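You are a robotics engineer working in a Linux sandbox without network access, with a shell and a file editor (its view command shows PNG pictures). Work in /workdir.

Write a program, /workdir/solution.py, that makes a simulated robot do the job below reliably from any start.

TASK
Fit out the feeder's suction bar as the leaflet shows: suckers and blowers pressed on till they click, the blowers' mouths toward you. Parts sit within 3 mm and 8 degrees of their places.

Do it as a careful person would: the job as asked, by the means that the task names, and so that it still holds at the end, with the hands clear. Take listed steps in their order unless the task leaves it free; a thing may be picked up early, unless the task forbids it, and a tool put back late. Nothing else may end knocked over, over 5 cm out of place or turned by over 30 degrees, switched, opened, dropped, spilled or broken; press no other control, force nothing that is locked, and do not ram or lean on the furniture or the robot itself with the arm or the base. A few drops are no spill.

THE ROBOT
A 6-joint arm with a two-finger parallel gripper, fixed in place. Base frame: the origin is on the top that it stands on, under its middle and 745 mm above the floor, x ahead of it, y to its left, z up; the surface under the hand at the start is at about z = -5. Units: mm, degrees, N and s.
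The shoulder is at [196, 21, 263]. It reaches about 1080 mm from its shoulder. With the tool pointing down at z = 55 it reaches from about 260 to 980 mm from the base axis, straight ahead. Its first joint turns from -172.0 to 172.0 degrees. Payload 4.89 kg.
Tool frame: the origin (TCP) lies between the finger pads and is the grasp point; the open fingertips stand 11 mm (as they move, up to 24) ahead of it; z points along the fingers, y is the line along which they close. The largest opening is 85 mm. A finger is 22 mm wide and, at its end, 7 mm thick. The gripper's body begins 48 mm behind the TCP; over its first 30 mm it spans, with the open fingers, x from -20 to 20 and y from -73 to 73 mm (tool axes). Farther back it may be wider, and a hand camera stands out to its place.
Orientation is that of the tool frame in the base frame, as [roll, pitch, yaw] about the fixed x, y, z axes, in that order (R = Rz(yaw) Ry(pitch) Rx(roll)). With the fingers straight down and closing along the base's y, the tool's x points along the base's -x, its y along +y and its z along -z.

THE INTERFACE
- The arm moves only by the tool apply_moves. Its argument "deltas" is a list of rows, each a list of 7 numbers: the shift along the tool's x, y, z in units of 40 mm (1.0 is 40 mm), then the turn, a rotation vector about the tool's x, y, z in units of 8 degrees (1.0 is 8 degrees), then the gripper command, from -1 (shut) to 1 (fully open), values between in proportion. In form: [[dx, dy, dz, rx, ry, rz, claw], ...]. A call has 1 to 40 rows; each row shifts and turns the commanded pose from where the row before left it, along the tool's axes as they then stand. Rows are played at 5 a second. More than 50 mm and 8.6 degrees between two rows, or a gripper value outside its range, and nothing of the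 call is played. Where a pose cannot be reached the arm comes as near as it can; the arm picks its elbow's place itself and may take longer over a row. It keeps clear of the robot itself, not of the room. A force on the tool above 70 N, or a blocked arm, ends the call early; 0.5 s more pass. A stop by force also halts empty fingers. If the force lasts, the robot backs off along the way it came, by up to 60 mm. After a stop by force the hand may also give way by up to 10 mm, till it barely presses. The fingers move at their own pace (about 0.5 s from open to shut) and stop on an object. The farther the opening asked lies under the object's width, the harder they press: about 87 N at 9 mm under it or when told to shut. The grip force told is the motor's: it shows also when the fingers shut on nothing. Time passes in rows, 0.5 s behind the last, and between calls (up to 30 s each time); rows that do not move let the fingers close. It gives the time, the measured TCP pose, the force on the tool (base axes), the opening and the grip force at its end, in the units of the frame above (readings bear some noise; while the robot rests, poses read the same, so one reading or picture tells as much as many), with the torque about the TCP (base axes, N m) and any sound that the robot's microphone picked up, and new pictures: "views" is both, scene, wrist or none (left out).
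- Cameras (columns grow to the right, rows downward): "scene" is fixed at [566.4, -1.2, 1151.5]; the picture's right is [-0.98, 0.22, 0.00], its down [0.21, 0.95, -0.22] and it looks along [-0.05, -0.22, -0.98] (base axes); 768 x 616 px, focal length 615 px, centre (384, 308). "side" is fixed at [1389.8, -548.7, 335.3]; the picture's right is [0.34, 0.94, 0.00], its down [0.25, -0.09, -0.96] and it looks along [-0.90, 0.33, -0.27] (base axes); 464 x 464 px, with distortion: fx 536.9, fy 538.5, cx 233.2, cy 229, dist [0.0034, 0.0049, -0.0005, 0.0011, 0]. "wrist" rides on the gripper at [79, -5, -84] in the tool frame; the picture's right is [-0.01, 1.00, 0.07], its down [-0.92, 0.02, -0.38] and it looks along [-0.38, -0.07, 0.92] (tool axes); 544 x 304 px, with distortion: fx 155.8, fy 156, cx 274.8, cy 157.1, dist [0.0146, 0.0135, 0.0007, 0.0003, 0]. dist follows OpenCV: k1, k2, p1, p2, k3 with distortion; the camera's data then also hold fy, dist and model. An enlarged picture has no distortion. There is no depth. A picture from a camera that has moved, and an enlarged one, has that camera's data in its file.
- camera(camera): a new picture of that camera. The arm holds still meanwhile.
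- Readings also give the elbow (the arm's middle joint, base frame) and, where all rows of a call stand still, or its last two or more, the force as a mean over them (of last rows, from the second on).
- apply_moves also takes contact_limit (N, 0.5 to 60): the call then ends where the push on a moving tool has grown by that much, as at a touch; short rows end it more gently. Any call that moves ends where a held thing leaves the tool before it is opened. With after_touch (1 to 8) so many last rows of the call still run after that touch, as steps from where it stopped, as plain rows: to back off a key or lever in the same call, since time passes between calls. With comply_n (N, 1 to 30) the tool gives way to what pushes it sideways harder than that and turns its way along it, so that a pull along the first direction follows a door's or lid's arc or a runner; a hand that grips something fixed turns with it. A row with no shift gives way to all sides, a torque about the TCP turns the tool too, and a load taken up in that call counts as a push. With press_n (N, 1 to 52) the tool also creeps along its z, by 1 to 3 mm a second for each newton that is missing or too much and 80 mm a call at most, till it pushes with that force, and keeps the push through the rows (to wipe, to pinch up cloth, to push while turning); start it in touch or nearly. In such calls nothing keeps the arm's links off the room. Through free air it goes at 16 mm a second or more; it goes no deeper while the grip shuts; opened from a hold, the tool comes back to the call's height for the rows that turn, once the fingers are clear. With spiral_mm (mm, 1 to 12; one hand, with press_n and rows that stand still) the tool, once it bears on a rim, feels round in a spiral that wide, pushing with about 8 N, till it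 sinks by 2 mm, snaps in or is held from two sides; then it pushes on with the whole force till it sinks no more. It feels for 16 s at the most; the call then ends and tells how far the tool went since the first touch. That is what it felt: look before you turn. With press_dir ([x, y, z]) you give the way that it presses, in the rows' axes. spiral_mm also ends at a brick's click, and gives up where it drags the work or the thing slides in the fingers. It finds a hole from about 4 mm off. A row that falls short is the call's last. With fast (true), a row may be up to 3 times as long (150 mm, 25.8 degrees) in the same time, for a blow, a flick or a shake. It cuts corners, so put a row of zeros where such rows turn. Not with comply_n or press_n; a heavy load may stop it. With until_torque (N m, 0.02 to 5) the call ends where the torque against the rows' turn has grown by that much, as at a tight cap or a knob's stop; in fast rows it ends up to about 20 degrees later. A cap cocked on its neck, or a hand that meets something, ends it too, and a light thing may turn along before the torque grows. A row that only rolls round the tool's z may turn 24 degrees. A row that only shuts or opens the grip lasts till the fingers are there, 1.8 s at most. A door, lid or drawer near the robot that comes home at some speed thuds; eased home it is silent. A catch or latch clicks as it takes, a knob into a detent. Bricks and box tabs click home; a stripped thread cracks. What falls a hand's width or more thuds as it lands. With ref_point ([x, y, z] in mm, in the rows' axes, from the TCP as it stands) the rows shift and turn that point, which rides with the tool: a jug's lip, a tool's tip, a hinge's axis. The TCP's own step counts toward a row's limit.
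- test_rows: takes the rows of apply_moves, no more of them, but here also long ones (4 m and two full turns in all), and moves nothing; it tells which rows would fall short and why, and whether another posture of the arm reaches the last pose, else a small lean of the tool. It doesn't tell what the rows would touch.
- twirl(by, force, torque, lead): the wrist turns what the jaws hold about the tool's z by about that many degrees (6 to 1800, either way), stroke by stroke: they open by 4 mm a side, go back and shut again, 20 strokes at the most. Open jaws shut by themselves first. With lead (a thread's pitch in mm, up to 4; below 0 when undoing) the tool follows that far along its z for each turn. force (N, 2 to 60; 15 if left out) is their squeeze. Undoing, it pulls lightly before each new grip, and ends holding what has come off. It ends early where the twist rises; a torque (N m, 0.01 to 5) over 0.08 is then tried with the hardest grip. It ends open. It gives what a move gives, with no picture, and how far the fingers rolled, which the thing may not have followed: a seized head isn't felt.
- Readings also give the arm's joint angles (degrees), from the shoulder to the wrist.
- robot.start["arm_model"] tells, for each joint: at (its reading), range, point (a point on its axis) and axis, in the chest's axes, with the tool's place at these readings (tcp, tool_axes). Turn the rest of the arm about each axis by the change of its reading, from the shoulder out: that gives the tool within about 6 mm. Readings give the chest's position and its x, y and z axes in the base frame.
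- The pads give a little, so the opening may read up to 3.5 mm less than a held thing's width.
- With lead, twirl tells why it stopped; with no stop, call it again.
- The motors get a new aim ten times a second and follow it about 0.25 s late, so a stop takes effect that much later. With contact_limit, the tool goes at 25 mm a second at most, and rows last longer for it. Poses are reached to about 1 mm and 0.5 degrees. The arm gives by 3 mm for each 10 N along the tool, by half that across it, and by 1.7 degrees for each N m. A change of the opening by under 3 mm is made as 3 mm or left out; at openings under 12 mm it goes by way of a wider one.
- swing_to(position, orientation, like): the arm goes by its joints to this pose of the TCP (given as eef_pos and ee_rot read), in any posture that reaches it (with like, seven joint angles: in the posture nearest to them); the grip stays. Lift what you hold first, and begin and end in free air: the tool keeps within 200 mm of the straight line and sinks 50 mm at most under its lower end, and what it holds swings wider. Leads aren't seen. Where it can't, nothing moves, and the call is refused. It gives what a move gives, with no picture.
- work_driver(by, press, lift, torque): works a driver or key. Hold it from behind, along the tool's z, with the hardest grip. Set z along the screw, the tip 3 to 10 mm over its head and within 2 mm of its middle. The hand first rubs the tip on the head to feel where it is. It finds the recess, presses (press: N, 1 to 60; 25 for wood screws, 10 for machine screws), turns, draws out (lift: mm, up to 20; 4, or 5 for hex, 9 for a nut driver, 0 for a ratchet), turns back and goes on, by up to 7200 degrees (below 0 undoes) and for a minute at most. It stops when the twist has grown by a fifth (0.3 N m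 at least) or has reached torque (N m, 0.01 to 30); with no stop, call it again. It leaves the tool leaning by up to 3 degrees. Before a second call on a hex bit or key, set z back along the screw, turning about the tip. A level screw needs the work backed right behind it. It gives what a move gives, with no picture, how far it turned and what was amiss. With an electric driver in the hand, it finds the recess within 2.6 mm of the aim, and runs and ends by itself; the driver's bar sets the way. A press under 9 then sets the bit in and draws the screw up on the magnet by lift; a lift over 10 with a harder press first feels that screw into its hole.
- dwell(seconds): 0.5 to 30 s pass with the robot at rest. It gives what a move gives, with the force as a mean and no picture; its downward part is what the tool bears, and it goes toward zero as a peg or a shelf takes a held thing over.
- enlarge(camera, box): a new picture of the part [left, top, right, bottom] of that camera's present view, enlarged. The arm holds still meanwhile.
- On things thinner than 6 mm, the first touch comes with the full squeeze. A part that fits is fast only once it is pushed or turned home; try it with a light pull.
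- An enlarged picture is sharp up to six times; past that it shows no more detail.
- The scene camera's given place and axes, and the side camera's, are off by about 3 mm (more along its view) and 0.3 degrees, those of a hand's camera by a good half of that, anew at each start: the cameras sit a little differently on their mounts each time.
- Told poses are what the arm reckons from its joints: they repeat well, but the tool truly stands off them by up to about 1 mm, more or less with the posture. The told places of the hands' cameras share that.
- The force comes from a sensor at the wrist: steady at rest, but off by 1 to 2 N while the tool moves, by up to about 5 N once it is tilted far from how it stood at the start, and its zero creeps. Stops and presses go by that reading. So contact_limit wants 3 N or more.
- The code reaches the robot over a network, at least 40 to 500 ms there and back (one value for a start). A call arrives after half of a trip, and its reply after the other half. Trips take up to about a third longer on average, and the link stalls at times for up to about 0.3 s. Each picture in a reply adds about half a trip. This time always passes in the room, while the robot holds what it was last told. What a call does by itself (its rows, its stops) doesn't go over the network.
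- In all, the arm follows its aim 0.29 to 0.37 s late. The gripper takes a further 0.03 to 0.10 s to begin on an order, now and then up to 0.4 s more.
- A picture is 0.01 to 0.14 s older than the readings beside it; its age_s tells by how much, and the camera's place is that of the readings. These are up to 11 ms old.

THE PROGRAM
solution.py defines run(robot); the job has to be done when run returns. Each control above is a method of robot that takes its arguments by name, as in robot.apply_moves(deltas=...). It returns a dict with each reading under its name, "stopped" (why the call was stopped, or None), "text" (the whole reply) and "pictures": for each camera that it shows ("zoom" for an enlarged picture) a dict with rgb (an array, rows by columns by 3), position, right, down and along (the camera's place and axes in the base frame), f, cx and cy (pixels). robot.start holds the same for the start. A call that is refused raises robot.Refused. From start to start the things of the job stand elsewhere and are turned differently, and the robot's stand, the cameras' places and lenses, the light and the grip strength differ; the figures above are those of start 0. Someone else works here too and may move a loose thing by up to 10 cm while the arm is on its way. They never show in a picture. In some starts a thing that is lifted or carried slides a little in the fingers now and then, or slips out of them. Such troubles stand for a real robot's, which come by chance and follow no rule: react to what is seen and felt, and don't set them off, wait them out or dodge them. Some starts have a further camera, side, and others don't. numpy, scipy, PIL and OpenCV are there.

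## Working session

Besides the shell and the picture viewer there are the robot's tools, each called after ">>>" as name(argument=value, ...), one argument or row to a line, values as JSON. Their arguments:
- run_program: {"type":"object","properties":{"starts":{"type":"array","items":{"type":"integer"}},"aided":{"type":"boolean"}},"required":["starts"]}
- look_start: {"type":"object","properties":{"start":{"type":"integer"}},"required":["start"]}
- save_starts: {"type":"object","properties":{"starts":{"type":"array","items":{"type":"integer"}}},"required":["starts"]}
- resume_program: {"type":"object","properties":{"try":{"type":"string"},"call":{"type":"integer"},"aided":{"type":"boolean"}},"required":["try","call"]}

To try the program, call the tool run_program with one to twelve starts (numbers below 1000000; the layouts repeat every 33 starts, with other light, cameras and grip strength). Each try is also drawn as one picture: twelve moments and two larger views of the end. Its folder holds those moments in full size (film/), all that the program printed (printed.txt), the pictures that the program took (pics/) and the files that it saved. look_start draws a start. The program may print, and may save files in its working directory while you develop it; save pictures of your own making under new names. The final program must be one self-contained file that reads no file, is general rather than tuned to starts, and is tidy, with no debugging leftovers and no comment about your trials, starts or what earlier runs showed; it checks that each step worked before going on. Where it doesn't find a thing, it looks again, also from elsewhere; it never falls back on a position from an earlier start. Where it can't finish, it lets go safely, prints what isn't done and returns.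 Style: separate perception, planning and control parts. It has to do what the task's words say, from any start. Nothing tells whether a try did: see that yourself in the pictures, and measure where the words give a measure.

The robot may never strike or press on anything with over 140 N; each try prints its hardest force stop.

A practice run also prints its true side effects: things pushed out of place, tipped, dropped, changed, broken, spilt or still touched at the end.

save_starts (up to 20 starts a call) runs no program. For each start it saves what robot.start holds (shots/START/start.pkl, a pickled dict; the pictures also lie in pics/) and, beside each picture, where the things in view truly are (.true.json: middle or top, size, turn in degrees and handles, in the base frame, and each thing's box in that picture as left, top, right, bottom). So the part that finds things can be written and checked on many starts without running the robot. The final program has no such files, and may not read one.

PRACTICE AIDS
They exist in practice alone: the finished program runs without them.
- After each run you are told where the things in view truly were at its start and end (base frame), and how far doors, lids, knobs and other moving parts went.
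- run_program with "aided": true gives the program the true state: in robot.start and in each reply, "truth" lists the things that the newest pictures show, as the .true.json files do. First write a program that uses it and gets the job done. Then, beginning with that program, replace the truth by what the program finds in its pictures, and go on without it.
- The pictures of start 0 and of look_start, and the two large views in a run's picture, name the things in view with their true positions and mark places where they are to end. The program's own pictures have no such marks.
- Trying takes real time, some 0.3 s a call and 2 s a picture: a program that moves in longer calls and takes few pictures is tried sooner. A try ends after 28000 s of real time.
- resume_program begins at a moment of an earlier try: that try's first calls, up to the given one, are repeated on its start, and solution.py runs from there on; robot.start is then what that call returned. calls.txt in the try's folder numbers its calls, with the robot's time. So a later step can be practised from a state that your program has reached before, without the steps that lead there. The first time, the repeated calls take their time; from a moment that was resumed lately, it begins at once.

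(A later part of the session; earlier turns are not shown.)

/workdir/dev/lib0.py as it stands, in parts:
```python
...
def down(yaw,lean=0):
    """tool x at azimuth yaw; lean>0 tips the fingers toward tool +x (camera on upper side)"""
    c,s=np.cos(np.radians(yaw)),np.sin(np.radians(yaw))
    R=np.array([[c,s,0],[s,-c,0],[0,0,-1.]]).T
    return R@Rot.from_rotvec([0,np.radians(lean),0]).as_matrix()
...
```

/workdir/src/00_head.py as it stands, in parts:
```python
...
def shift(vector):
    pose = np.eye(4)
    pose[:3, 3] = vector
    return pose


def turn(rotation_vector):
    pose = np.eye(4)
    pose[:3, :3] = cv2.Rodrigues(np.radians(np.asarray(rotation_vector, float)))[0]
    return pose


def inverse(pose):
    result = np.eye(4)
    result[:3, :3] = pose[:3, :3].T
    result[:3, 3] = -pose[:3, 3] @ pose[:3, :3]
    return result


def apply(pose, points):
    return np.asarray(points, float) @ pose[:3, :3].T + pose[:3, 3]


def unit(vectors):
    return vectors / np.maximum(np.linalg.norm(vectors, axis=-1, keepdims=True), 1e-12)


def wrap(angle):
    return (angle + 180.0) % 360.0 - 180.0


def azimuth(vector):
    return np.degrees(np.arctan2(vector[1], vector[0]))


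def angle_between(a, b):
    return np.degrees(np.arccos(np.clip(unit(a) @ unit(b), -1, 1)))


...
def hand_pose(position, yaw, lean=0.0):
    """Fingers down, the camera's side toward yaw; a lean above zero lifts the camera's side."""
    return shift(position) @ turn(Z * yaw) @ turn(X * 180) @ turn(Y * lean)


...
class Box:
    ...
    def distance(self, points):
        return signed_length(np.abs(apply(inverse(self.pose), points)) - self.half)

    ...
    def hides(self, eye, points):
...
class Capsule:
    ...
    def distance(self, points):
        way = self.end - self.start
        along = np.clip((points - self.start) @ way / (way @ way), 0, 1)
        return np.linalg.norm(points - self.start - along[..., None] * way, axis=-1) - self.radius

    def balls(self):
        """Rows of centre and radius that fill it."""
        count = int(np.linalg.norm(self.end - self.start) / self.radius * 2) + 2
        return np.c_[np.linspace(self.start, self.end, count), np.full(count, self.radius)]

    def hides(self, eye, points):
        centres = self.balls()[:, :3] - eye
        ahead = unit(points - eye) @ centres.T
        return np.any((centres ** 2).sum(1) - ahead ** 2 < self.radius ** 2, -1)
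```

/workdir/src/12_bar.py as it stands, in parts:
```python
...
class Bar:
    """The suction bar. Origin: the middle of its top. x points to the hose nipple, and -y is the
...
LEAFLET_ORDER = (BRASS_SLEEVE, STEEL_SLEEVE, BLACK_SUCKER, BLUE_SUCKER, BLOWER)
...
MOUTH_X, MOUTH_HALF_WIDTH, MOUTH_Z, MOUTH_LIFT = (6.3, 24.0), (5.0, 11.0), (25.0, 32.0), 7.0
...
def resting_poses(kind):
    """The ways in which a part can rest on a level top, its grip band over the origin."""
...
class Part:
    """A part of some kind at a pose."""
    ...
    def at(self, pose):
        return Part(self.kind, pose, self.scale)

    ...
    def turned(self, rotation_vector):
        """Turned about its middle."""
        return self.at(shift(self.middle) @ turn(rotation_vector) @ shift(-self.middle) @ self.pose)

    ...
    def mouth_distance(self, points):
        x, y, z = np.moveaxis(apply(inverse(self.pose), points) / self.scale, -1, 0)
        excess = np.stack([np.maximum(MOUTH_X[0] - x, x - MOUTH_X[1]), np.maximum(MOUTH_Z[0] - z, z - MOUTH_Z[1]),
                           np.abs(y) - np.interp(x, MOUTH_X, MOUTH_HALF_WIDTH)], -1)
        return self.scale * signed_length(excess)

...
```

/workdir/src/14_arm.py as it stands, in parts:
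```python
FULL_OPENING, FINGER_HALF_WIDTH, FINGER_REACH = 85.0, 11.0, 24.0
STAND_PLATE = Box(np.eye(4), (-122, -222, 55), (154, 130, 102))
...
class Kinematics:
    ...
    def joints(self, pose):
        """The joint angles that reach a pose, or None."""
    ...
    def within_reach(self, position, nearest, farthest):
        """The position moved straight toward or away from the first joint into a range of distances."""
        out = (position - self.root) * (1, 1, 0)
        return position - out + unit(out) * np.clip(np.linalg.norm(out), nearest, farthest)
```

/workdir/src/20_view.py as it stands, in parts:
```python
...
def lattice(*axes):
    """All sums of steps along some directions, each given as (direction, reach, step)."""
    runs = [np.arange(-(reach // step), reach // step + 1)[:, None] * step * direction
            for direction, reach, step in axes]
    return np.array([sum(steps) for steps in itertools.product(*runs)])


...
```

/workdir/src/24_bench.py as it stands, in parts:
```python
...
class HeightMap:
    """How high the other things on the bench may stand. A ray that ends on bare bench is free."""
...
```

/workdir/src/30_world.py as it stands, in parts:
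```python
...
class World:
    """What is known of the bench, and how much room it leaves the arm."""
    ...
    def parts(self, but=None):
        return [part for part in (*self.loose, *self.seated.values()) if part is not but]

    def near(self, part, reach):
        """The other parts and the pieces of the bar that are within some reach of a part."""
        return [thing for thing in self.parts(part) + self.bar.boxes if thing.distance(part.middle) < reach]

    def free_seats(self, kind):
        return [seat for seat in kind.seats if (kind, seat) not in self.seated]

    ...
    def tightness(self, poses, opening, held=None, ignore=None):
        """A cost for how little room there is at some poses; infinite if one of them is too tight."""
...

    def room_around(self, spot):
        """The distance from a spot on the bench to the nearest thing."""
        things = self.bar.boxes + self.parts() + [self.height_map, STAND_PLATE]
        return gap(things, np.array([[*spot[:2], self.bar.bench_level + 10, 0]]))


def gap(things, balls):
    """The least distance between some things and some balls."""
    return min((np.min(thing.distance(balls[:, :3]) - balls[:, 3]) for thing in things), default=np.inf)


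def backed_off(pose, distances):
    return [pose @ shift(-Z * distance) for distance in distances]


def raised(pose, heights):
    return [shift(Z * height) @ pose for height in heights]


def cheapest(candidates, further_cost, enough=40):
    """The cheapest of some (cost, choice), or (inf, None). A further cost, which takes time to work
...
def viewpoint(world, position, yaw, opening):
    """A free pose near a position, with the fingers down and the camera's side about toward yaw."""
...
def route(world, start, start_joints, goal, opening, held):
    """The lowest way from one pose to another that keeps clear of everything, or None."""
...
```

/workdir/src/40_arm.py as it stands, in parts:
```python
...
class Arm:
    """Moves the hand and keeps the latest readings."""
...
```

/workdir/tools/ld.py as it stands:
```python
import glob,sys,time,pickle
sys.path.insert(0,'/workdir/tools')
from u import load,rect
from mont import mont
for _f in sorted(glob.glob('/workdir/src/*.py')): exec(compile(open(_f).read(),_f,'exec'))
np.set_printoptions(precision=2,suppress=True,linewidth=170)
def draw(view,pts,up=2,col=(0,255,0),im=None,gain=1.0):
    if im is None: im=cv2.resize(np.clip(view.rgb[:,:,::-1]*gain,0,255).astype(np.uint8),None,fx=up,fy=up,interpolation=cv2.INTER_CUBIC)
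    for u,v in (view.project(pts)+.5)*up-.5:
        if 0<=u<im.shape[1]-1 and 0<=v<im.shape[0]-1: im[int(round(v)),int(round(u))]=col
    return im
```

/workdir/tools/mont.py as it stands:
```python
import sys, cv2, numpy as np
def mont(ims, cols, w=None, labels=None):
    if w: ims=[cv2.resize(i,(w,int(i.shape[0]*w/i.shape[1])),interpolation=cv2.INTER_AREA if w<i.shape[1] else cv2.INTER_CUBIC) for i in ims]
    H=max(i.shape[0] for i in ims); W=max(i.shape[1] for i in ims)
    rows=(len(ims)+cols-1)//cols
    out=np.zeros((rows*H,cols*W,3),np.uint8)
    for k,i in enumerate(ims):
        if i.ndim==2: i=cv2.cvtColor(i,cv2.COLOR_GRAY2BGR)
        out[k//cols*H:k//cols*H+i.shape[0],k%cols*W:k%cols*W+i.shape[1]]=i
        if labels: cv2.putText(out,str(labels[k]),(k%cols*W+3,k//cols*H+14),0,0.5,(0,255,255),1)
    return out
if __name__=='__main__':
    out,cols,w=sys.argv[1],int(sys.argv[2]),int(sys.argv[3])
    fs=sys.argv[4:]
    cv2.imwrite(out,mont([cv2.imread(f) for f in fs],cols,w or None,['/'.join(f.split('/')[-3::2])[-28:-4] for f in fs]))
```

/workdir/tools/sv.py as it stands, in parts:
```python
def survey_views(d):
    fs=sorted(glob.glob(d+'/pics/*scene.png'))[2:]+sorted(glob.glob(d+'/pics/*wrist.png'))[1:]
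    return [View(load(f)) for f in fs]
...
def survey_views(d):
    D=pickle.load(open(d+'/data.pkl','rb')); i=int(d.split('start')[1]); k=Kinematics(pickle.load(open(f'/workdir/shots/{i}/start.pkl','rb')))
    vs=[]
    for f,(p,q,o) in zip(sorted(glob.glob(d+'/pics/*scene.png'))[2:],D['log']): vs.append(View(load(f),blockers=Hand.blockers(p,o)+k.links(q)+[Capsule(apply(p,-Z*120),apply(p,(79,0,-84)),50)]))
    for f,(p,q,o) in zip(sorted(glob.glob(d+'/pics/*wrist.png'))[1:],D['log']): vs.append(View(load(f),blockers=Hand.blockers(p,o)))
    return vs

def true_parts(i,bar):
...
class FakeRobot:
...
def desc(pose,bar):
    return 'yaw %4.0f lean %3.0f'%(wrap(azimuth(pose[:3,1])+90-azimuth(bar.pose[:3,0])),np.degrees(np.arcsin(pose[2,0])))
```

```bash
cd /workdir && cat > src/32_plans.py <<'EOF'
HOVER = 55.0             # the hand comes in and leaves along its fingers by this much
LIFT = 45.0              # a part goes straight up from the bench, and down to it, by this much
STAND_OFF = 25.0         # a part waits so far over its seat that the camera sees both
LEAST_ENGAGEMENT = 5.0
LEANS = (0, -10, 10, -20, 20, -30, 30, -37, 40, 46, 52, 58)


@dataclass
class Load:
    """What the hand holds."""
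    part: Part           # in tool axes
    width: float         # between the pads


@dataclass
class Grasp:
    part: Part
    pose: np.ndarray     # of the hand
    width: float
    opening: float       # on the way in
    flipped: bool = False

    @property
    def hover(self):
        return self.pose @ shift(-Z * HOVER)

    @cached_property
    def load(self):
        """Flipped, a part with two like ends has the other one as its top."""
        part = self.part.turned(self.part.pose[:3, 0] * 180 * self.flipped)
        return Load(part.at(inverse(self.pose) @ part.pose), self.width)

    def moved_to(self, part):
        """The same grasp of a part that was seen anew, or None if that rests in another way."""
        if part.pose[2, :3] @ self.part.pose[2, :3] < 0.99:
            return None
        yaw = 0.0 if abs(part.axis[2]) > 0.9 else wrap(azimuth(part.axis) - azimuth(self.part.axis))
        swapped = part.kind.reversible and abs(yaw) > 90
        motion = shift(part.grip_point) @ turn(Z * (yaw + 180 * swapped)) @ shift(-self.part.grip_point)
        return Grasp(part, motion @ self.pose, self.width, self.opening, self.flipped != swapped)


@dataclass
class Placement:
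    pose: np.ndarray     # of the hand when it lets go
    opening: float       # to let go
    descent: float       # length of the straight way down to it
    seat: Seat = None    # none on the bench


@dataclass
class Stroke:
    """Work on a part that is on the bar: the hand comes in to the first pose and leaves from the last."""
    poses: list
    opening: float


def pad_contact(held):
    """The length of a part's widest band that lies between the pads."""
    z = np.arange(0.25, held.kind.height, 0.5)
    band = apply(held.frame, z[np.interp(z, *zip(*held.kind.outline)) >= held.kind.grip[1], None] * Z)
    return 0.5 * np.sum((np.abs(band[:, 0]) < FINGER_HALF_WIDTH - 1.5) & (band[:, 2] < FINGER_REACH - 0.5))


def mouth_gap(hand, load, opening):
    """How near the fingers come to the mouth of a blower that they take by its body."""
    if not load.part.kind.has_mouth or load.width > load.part.width:
        return np.inf
    fingers = np.vstack([hand.balls(load.width), hand.balls(opening)])[:, :3]
    way_in = Z * np.array([0, 1.7, 3.4, 10])[:, None, None]
    return load.part.mouth_distance(fingers[fingers[:, 2] > -20] - way_in).min()


def fingertip_edge(pose):
    """The middle of the lower edge of the fingertips."""
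    return min(apply(pose, [(side * FINGER_HALF_WIDTH, 0, FINGER_REACH) for side in (1, -1)]), key=lambda p: p[2])


def hand_on(point, yaw, lean, floor, side=0.0, depth=8.0):
    """The hand with a point so deep between its fingertips, but no lower than a floor allows."""
    pose = hand_pose(point, yaw, lean) @ shift((side, 0, depth - FINGER_REACH))
    return shift(Z * max(floor + (1.3 if lean else 2.5) - fingertip_edge(pose)[2], 0)) @ pose


def effort(world, start, goal):
    """A cost for the way from a pose, if one is given, to a goal; infinite if that is out of reach."""
    there, here = (None if pose is None else world.kinematics.joints(pose) for pose in (goal, start))
    if there is None or here is None:
        return np.inf if there is None else 0.0
    return 0.02 * np.linalg.norm(goal[:3, 3] - start[:3, 3]) + 0.04 * abs(there[-1] - here[-1])


def holds_on_standing(part, bar):
    """Rows of cost, hand pose, width and whether the part counts as flipped."""
    ahead = azimuth((part if part.kind.has_mouth else bar).pose[:3, 0])
    for yaw, lean in itertools.product(range(0, 360, 15), LEANS):
        for side, depth in ((0, 9), (5, 9), (-5, 9), (0, 2)):
            yield (abs(lean - 40 * (part.axis[2] < 0)) + 2 * abs(side) + 9 - depth,
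                   hand_on(part.grip_point, ahead + yaw, lean, bar.bench_level, side, depth), part.width, False)


def holds_on_lying(part, bar):
    """A blower is best taken from mouth to back, since the hand can then lean far toward its top."""
    if part.kind.has_mouth:
        span = (MOUTH_X[1] + 1) * part.scale + part.width / 2
        head = apply(part.frame, Z * np.mean(MOUTH_Z)) + unit(part.pose[:3, 0] * (1, 1, 0)) * (span - part.width) / 2
        holds = [(0, head, span, False), (20, part.grip_point, part.width, False)]
    else:
        holds = [(abs(along), part.grip_point + part.axis * along, part.width, along < 0)
                 for along in (1, 5, -1, -5)[:4 if part.kind.reversible else 1]]
    for (cost, point, width, flipped), yaw, lean in itertools.product(holds, (0, 180), LEANS):
        yield cost + 0.2 * abs(lean), hand_on(point, azimuth(part.axis) + yaw, lean, bar.bench_level), width, flipped


def holds_endwise(part, bar):
    """A lying part taken by its two ends. That only serves to bring it into the open."""
    low, high = part.kind.outline[0][0], part.kind.height
    length = np.ptp(part.points @ unit(part.axis * (1, 1, 0)))
    for yaw, lean, side in itertools.product((90, -90), LEANS, (0, 5, -5)):
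        pose = hand_on(apply(part.frame, Z * (low + high) / 2), azimuth(part.axis) + yaw, lean, bar.bench_level, side)
        yield 40 + abs(lean) + abs(side), pose, length, False


def plan_lift(world, grasp):
    """The cost and the poses of taking a grasped part away, straight up or else back along the fingers."""
    up = raised(grasp.pose, (8, 25, LIFT))
    back = up[:1] + backed_off(up[0], (18, 36, HOVER))
    return cheapest([(0, up), (5, back)],
                    lambda poses: 0.3 * world.tightness(poses, grasp.width, grasp.load.part, grasp.part))


def grasp_cost(world, grasp):
    if pad_contact(grasp.load.part) < 5 or mouth_gap(world.hand, grasp.load, grasp.opening) < 1.2:
        return np.inf
    cost = world.tightness(backed_off(grasp.pose, (0, 12, 30, HOVER)), grasp.opening, ignore=grasp.part)
    if cost < np.inf:
        eye = apply(grasp.hover, world.hand.eye)
        hidden = np.any([thing.hides(eye, grasp.part.points) for thing in world.near(grasp.part, 80)], 0)
        cost += 40 * np.mean(hidden) + plan_lift(world, grasp)[0]
    return cost


def placement_cost(world, load, placement):
    pose = placement.pose
    cost = world.tightness(backed_off(pose, (0, 15, HOVER)), placement.opening)
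    if cost < np.inf:
        cost += 0.3 * world.tightness(raised(pose, (placement.descent / 2, placement.descent)), load.width)
        neighbours = [part for (_, seat), part in world.seated.items() if seat != placement.seat]
        if gap(neighbours, np.c_[apply(pose, load.part.points), np.ones(len(load.part.points))]) < 0:
            return np.inf
    return cost


def seat_candidates(world, load, seat):
    """Ways to bring a load down on a seat. What stays short of home slides or is pressed down."""
    kind, bar = load.part.kind, world.bar
    home, travel = bar.home(kind, seat), kind.travel * bar.scale
    hand = home @ inverse(load.part.pose)
    lean = angle_between(hand[:3, 2], -Z)
    least, most = max(bar.centre[2] + 1.5 - fingertip_edge(hand)[2], 0), travel - LEAST_ENGAGEMENT
    if least > most or lean > 68 or apply(hand, world.hand.eye)[2] < bar.centre[2] + seat.height + 10:
        return
    square = azimuth(bar.pose[:3, 0]) - azimuth(hand[:3, 1])
    spins = [(square + spin, 30 * kind.has_mouth) for spin in range(0, 360, 15)] + [(0, 0)] * kind.has_mouth
    for (spin, twisting), short in itertools.product(spins, {least, min(least + 8, most), most}):
        pose = shift(Z * short) @ home @ turn(Z * spin) @ inverse(load.part.pose)
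        for spare, more in ((9, 0), (3.5, 6)):
            yield (0.6 * lean + 4 * short + twisting + more,
                   Placement(pose, load.width + spare, travel - short + STAND_OFF, seat))


def plan_seating(world, load, start=None):
    """The cost and the best way of bringing a load on a free seat."""
    return cheapest([(cost + effort(world, start, placement.pose), placement)
                     for seat in world.free_seats(load.part.kind)
                     for cost, placement in seat_candidates(world, load, seat)],
                    lambda placement: placement_cost(world, load, placement))


def restful_leans(held):
    """Costs and leans of the hand at which a held part is near to resting, the right way up if possible."""
    def miss(rest, lean):
        up, wanted = (hand_pose(0 * Z, 0, lean) @ held.pose)[2, :3], rest[2, :3]
        if held.kind.has_mouth:
            return angle_between(up, wanted)
        return abs(angle_between(np.abs(up) if held.kind.reversible else up, Z) - angle_between(wanted, Z))

    for rest in resting_poses(held.kind):
        lean = min(range(-38, 60, 2), key=lambda lean: miss(rest, lean) + 0.1 * abs(lean))
        if miss(rest, lean) < (3 if abs(rest[2, 2]) > 0.9 else 30):
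            yield angle_between(rest[:3, 2], Z) + 2 * miss(rest, lean), lean


def plan_set_down(world, load, start=None):
    """The cost and the best way of putting a load on the bench where it is easy to take again."""
    def further_cost(placement):
        part, cost = load.part.at(placement.pose @ load.part.pose), 0.0
        if abs(part.axis[2]) < 0.9:
            retake = hand_on(part.top, azimuth(-part.axis), LEANS[-1], world.bar.bench_level)
            cost = world.tightness(backed_off(retake, (0, HOVER + 25)) + raised(retake, [LIFT]), 40)
        return cost if cost == np.inf else cost + placement_cost(world, load, placement)

    candidates = []
    for (unrest, lean), (crowding, spot) in itertools.product(restful_leans(load.part), world.open_spots()):
        for yaw in range(0, 360, 30):
            pose = hand_pose(spot, yaw, lean) @ shift(-load.part.middle)
            lowest = min(apply(pose, load.part.points)[:, 2].min(), fingertip_edge(pose)[2] - 1.3)
            pose = shift(Z * (spot[2] - lowest)) @ pose
            candidates.append((unrest + crowding + effort(world, start, pose), Placement(pose, load.width + 8, LIFT)))
    return cheapest(candidates, further_cost, 15)


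def plan_grasp(world, part, start, for_seat):
    """The best grasp of a part to bring it either on a seat or into the open, or None."""
    onward_costs = {}

    def further_cost(grasp):
        held = grasp.load.part
        key = (round(grasp.width), *np.round(held.middle), *np.round(held.axis * 20))
        cost = grasp_cost(world, grasp) if onward_costs.get(key, 0) < np.inf else np.inf
        if cost < np.inf and key not in onward_costs:
            onward_costs[key] = (plan_seating if for_seat else plan_set_down)(world, grasp.load)[0]
        return cost + onward_costs.get(key, 0)

    if abs(part.axis[2]) > 0.9:
        holds = holds_on_standing(part, world.bar)
    else:
        holds = [*holds_on_lying(part, world.bar), *(() if for_seat else holds_endwise(part, world.bar))]
    return cheapest([(cost + more + effort(world, start, pose), Grasp(part, pose, width, width + spare, flipped))
                     for cost, pose, width, flipped in holds for spare, more in ((12, 0), (5, 8))], further_cost)[1]


def best_stroke(world, part, start, candidates):
    def further_cost(stroke):
        poses = stroke.poses + [pose for end in {0, len(stroke.poses) - 1}
                                for pose in backed_off(stroke.poses[end], (20, HOVER))]
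        cost = world.tightness(poses, stroke.opening, ignore=part)
        if cost < np.inf and np.ptp([world.kinematics.joints(pose)[-1] for pose in poses]) > 200:
            return np.inf
        return cost

    return cheapest([(cost + effort(world, start, stroke.poses[0]), stroke) for cost, stroke in candidates],
                    further_cost)[1]


def plan_twist(world, part, angle, start):
    """A stroke that turns a blower in its hole by an angle, or by a share of it where room is short."""
    candidates, opening = [], part.width + 7
    for yaw, lean in itertools.product((0, 180), LEANS):
        grip = hand_on(part.top - Z * 6, azimuth(part.pose[:3, 0]) + yaw, lean, -np.inf)
        if mouth_gap(world.hand, Grasp(part, grip, part.width, opening).load, opening) > 0.4:
            for share in (1, 0.5, 0.25):
                angles = np.linspace(0, angle * share, int(abs(angle) * share / 7) + 2)
                arc = [shift(part.middle) @ turn(Z * a) @ shift(-part.middle) @ grip for a in angles]
                candidates.append((abs(lean) + 200 * (1 - share), Stroke(arc, opening)))
    return best_stroke(world, part, start, candidates)


def plan_press(world, point, opening, start, part=None):
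    """A stroke that sets the fingertips, or their lower edge if the hand has to lean, on a point."""
    along_bar = azimuth(world.bar.pose[:3, 0])
    return best_stroke(world, part, start, [
        (2 * abs(lean), Stroke([hand_pose(point, along_bar + yaw, lean)
                                @ shift((FINGER_HALF_WIDTH * np.sign(lean), 0, -FINGER_REACH))], opening))
        for yaw in range(0, 360, 15) for lean in range(-30, 31, 6)])


EOF
python3 - <<'EOF'
p='/workdir/src/30_world.py'
s=open(p).read()
a=s.index('    def room_around'); b=s.index('def gap(things')
s=s[:a]+'''    def open_spots(self):
        """Some spots on the bench that are handy and have room around them, each with a cost."""
        spots = apply(self.bar.pose, lattice((X, 420, 35), (Y, 420, 35))) * (1, 1, 0) + Z * self.bar.bench_level
        things = self.bar.boxes + self.parts() + [self.height_map, STAND_PLATE]
        room = np.min([thing.distance(spots + Z * 5) for thing in things], 0)
        costs = (np.maximum(100 - room, 0) + 0.03 * np.linalg.norm(spots - self.bar.centre, axis=1)
                 + 0.3 * np.linalg.norm([self.kinematics.within_reach(spot, 380, 720) - spot for spot in spots], axis=1))
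        chosen = []
        for k in np.argsort(costs):
            if len(chosen) < 12 and room[k] > 45 and all(np.linalg.norm(spots[k] - spot) > 75 for _, spot in chosen):
                chosen.append((costs[k], spots[k]))
        return chosen


'''+s[b:]
open(p,'w').write(s)
EOF
cat > /tmp/t6.py <<'EOF'
exec(open('tools/ld.py').read()); exec(open('tools/sv.py').read())
def log(*a): pass
bars2=pickle.load(open('/tmp/bars2.pkl','rb'))
for i in map(int,sys.argv[1:]):
    arm=Arm(FakeRobot(i)); w=World(arm.kinematics,arm.hand); w.bar=bar=Bar(*bars2[i]); w.loose=true_parts(i,bar)
    w.height_map=HeightMap(survey_views(f'runs/006_start{i}'),bar,w.loose,arm.kinematics.root)
    pose=viewpoint(w,bar.centre*(1,1,0)+Z*400,0,30); print('== start',i,len(w.loose))
    def go(goal,opening,held):
        global pose
        t=time.time(); r=route(w,pose,w.kinematics.joints(pose),goal,opening,held); pose=goal
        return 'NO ROUTE' if r is None else 'r%d z%.0f'%(len(r),max(p[2,3] for p in r))
    for kind in LEAFLET_ORDER:
      for n in range(5):
            ps=[p for p in w.loose if p.kind is kind]
            if not ps: break
            part=ps[-1]
            t=time.time(); g=plan_grasp(w,part,pose,True); direct=g is not None
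            g=g or plan_grasp(w,part,pose,False); t=time.time()-t
            if g is None: print(kind.colour,part.middle,'NO GRASP'); w.loose.remove(part); continue
            c0=grasp_cost(w,g); r1=go(g.hover,g.opening,None); pose=plan_lift(w,g)[1][-1]; w.loose.remove(part)
            c,pl=(plan_seating if direct else plan_set_down)(w,g.load,pose)
            r2=go(shift(Z*pl.descent)@pl.pose,g.width,g.load.part); pose=pl.pose@shift(-Z*HOVER)
            p=g.load.part.at(pl.pose@g.load.part.pose)
            print('%-5s'%kind.colour,part.middle[:2].round(),'%.1fs'%t,desc(g.pose,bar),'w %.0f+%.0f c %.0f'%(g.width,g.opening-g.width,c0),r1,'|',pl.seat.x if direct else 'STAGE %s'%p.middle[:2].round(),desc(pl.pose,bar),'desc %.1f c %.0f'%(pl.descent,c),r2)
            if not direct: w.loose.append(p); continue
            w.seated[kind,pl.seat]=p
            a=wrap(azimuth(bar.home(kind,pl.seat)[:3,0])-azimuth(p.pose[:3,0]))
            if kind.has_mouth:
                s=plan_twist(w,p,a if abs(a)>1 else 7,pose)
                if abs(a)>1 or s is None: print('      twist %.0f'%a,s and (len(s.poses),desc(s.poses[0],bar),desc(s.poses[-1],bar),go(s.poses[0]@shift(-Z*HOVER),s.opening,None)))
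            p=w.seated[kind,pl.seat]=Part(kind,bar.home(kind,pl.seat),bar.scale)
            if kind.clicks:
                s=plan_press(w,p.top,0 if kind.has_mouth else p.width-10,pose,p)
                r=s and go(s.poses[0]@shift(-Z*HOVER),s.opening,None)
                if s is None or abs(s.poses[0][2,0])>.01 or 'NO' in r: print('      press',s and desc(s.poses[0],bar),r)
EOF
export OMP_NUM_THREADS=1 OPENBLAS_NUM_THREADS=1; (python3 /tmp/t6.py 0 2 5 6 10 > /tmp/o1 2>&1 &  python3 /tmp/t6.py 1 7 12 16 > /tmp/o2 2>&1; wait); cat /tmp/o1 /tmp/o2 | grep -E "==|NO|red|None|twist|Error|line|STAGE|169"
```

```text
== start 0 10
red   [480. -98.] 2.4s yaw   80 lean  46 w 33+12 c 2 r36 z157 | -75 yaw   -7 lean -44 desc 30.8 c 71 r21 z150
red   [ 551. -190.] 2.8s yaw   58 lean  40 w 33+12 c 3 r12 z143 | 75 yaw  -75 lean -50 desc 30.8 c 118 r28 z200
      twist 68 (11, 'yaw -158 lean   0', 'yaw  -90 lean   0', 'r17 z200')
== start 2 10
blue  [ 169. -564.] 0.5s yaw  -45 lean   0 w 27+12 c 0 r4 z150 | 25 yaw  -30 lean   0 desc 33.7 c 2 r4 z122
red   [ 299. -285.] 1.6s yaw -156 lean -30 w 32+12 c 10 r16 z148 | -75 yaw  120 lean  60 desc 38.5 c 101 r42 z150
      twist 53 (9, 'yaw   37 lean   0', 'yaw   90 lean   0', 'r19 z200')
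red   [ 281. -348.] 13.2s yaw    2 lean -20 w 15+12 c 0 r8 z139 | STAGE [ 386. -299.] yaw   66 lean -20 desc 45.0 c 107 r9 z69
red   [ 386. -299.] 2.5s yaw -114 lean  58 w 32+12 c 3 r25 z72 | 75 yaw -165 lean -32 desc 38.5 c 62 r20 z150
      twist 158 (24, 'yaw  -68 lean   0', 'yaw   90 lean   0', 'r14 z138')
== start 5 10
red   [ 593. -439.] 3.0s yaw   63 lean  46 w 33+12 c 0 r12 z147 | -75 yaw   -7 lean -44 desc 30.9 c 73 r24 z200
red   [ 688. -219.] 5.4s yaw   73 lean  10 w 33+12 c 0 r14 z148 | STAGE [ 417. -472.] yaw -168 lean  10 desc 45.0 c 108 r23 z150
red   [ 417. -472.] 4.4s yaw   12 lean  58 w 33+12 c 0 r28 z110 | 75 yaw -165 lean -32 desc 38.9 c 64 r27 z118
      twist 158 (24, 'yaw  112 lean   0', 'yaw  -90 lean   0', 'r12 z136')
== start 6 10
red   [ 479. -192.] 2.5s yaw  -62 lean  10 w 32+12 c 1 r10 z152 | STAGE [473. 243.] yaw  -11 lean  10 desc 45.0 c 104 r22 z150
red   [473. 243.] 2.4s yaw  -11 lean  58 w 32+12 c 0 r7 z67 | -75 yaw   -7 lean -32 desc 38.7 c 31 r17 z150
red   [ 411. -209.] 2.3s yaw  -73 lean   0 w 32+12 c 2 r14 z159 | STAGE [405. 323.] yaw   49 lean   0 desc 45.0 c 110 r27 z150
red   [405. 323.] 3.2s yaw -131 lean  58 w 32+12 c 0 r28 z110 | 75 yaw -165 lean -32 desc 38.7 c 61 r18 z150
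      twist 158 (24, 'yaw  -68 lean   0', 'yaw   90 lean   0', 'r14 z140')
== start 10 10
red   [ 500. -488.] 9.5s yaw   84 lean  40 w 33+12 c 28 r14 z146 | STAGE [ 208. -481.] yaw  -42 lean  40 desc 45.0 c 111 r42 z150
red   [ 208. -481.] 4.6s yaw  138 lean  58 w 33+12 c 0 r32 z150 | 75 yaw -165 lean -32 desc 38.8 c 58 r19 z150
      twist 158 (24, 'yaw  112 lean   0', 'yaw  -90 lean   0', 'r12 z138')
red   [ 426. -733.] 5.6s yaw   51 lean   0 w 33+12 c 0 r8 z147 | STAGE [ 159. -420.] yaw   18 lean   0 desc 45.0 c 104 r15 z68
red   [ 159. -420.] 2.6s yaw -162 lean  58 w 33+12 c 0 r28 z110 | -75 yaw  -15 lean -32 desc 38.8 c 66 r22 z120
      twist 8 (3, 'yaw  -98 lean   0', 'yaw  -90 lean   0', 'r12 z138')
== start 1 10
red   [331. -78.] 7.2s yaw  -90 lean  20 w 33+12 c 0 r11 z147 | STAGE [ 539. -107.] yaw  -19 lean  20 desc 45.0 c 113 r10 z66
red   [ 539. -107.] 2.8s yaw  161 lean  58 w 33+12 c 0 r29 z110 | -75 yaw   -7 lean -32 desc 38.8 c 41 r31 z189
red   [ 486. -241.] 4.9s yaw  -96 lean   0 w 33+12 c 0 r13 z148 | STAGE [ 418. -140.] yaw   41 lean   0 desc 45.0 c 109 r30 z65
red   [ 418. -140.] 2.4s yaw -139 lean  58 w 33+12 c 0 r28 z110 | 75 yaw  150 lean -32 desc 38.8 c 70 r23 z150
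      twist -157 (24, 'yaw -113 lean   0', 'yaw   90 lean   0', 'r14 z137')
== start 7 10
black [169. -41.] 3.6s yaw -120 lean  46 w 34+12 c 6 r33 z119 | -125 yaw -150 lean  46 desc 33.4 c 33 r21 z150
red   [ 488. -356.] 8.7s yaw  141 lean   0 w 31+12 c 0 r4 z138 | STAGE [ 408. -168.] yaw  180 lean   0 desc 45.0 c 102 r24 z289
red   [ 408. -168.] 2.7s yaw  180 lean  58 w 31+12 c 2 r8 z66 | 75 yaw -165 lean -32 desc 38.1 c 61 r18 z150
      twist 158 (24, 'yaw  112 lean   0', 'yaw  -90 lean   0', 'r12 z137')
red   [ 349. -434.] 5.3s yaw   98 lean  10 w 45+12 c 9 r4 z137 | STAGE [ 253. -460.] yaw  -90 lean  10 desc 45.0 c 103 r24 z69
red   [ 253. -460.] 3.1s yaw  180 lean  58 w 31+12 c 0 r17 z110 | -75 yaw   15 lean -32 desc 38.1 c 65 r23 z119
      twist -22 (5, 'yaw  112 lean   0', 'yaw   90 lean   0', 'r14 z137')
== start 12 10
red   [600.  15.] 1.9s yaw  -99 lean -10 w 15+12 c 10 r32 z147 | STAGE [ 433. -252.] yaw  166 lean -10 desc 45.0 c 105 r17 z110
red   [ 433. -252.] 3.7s yaw  166 lean  58 w 31+12 c 0 r13 z110 | -75 yaw   -7 lean -32 desc 38.1 c 37 r30 z150
red   [853.  35.] 3.9s yaw   -3 lean -10 w 31+12 c 27 r11 z149 | STAGE [ 433. -252.] yaw  -14 lean -10 desc 45.0 c 108 r19 z66
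red   [ 433. -252.] 3.4s yaw  166 lean  58 w 31+12 c 0 r25 z69 | 75 yaw -165 lean -32 desc 38.1 c 61 r18 z150
      twist 158 (24, 'yaw  112 lean   0', 'yaw  -90 lean   0', 'r12 z131')
== start 16 10
red   [166. 283.] 0.6s yaw  128 lean  10 w 15+12 c 0 r13 z149 | STAGE [299. 500.] yaw  143 lean  10 desc 45.0 c 100 r15 z167
red   [299. 500.] 1.6s yaw  143 lean  58 w 31+12 c 0 r8 z66 | -75 yaw   -7 lean -32 desc 38.3 c 36 r22 z117
red   [ 89. 533.] 1.9s yaw   75 lean   0 w 15+12 c 3 r13 z147 | STAGE [299. 500.] yaw   23 lean   0 desc 45.0 c 100 r12 z110
red   [299. 500.] 3.3s yaw   23 lean  58 w 31+12 c 0 r12 z110 | 75 yaw -165 lean -32 desc 38.3 c 64 r26 z117
      twist 158 (24, 'yaw  112 lean   0', 'yaw  -90 lean   0', 'r12 z135')
```

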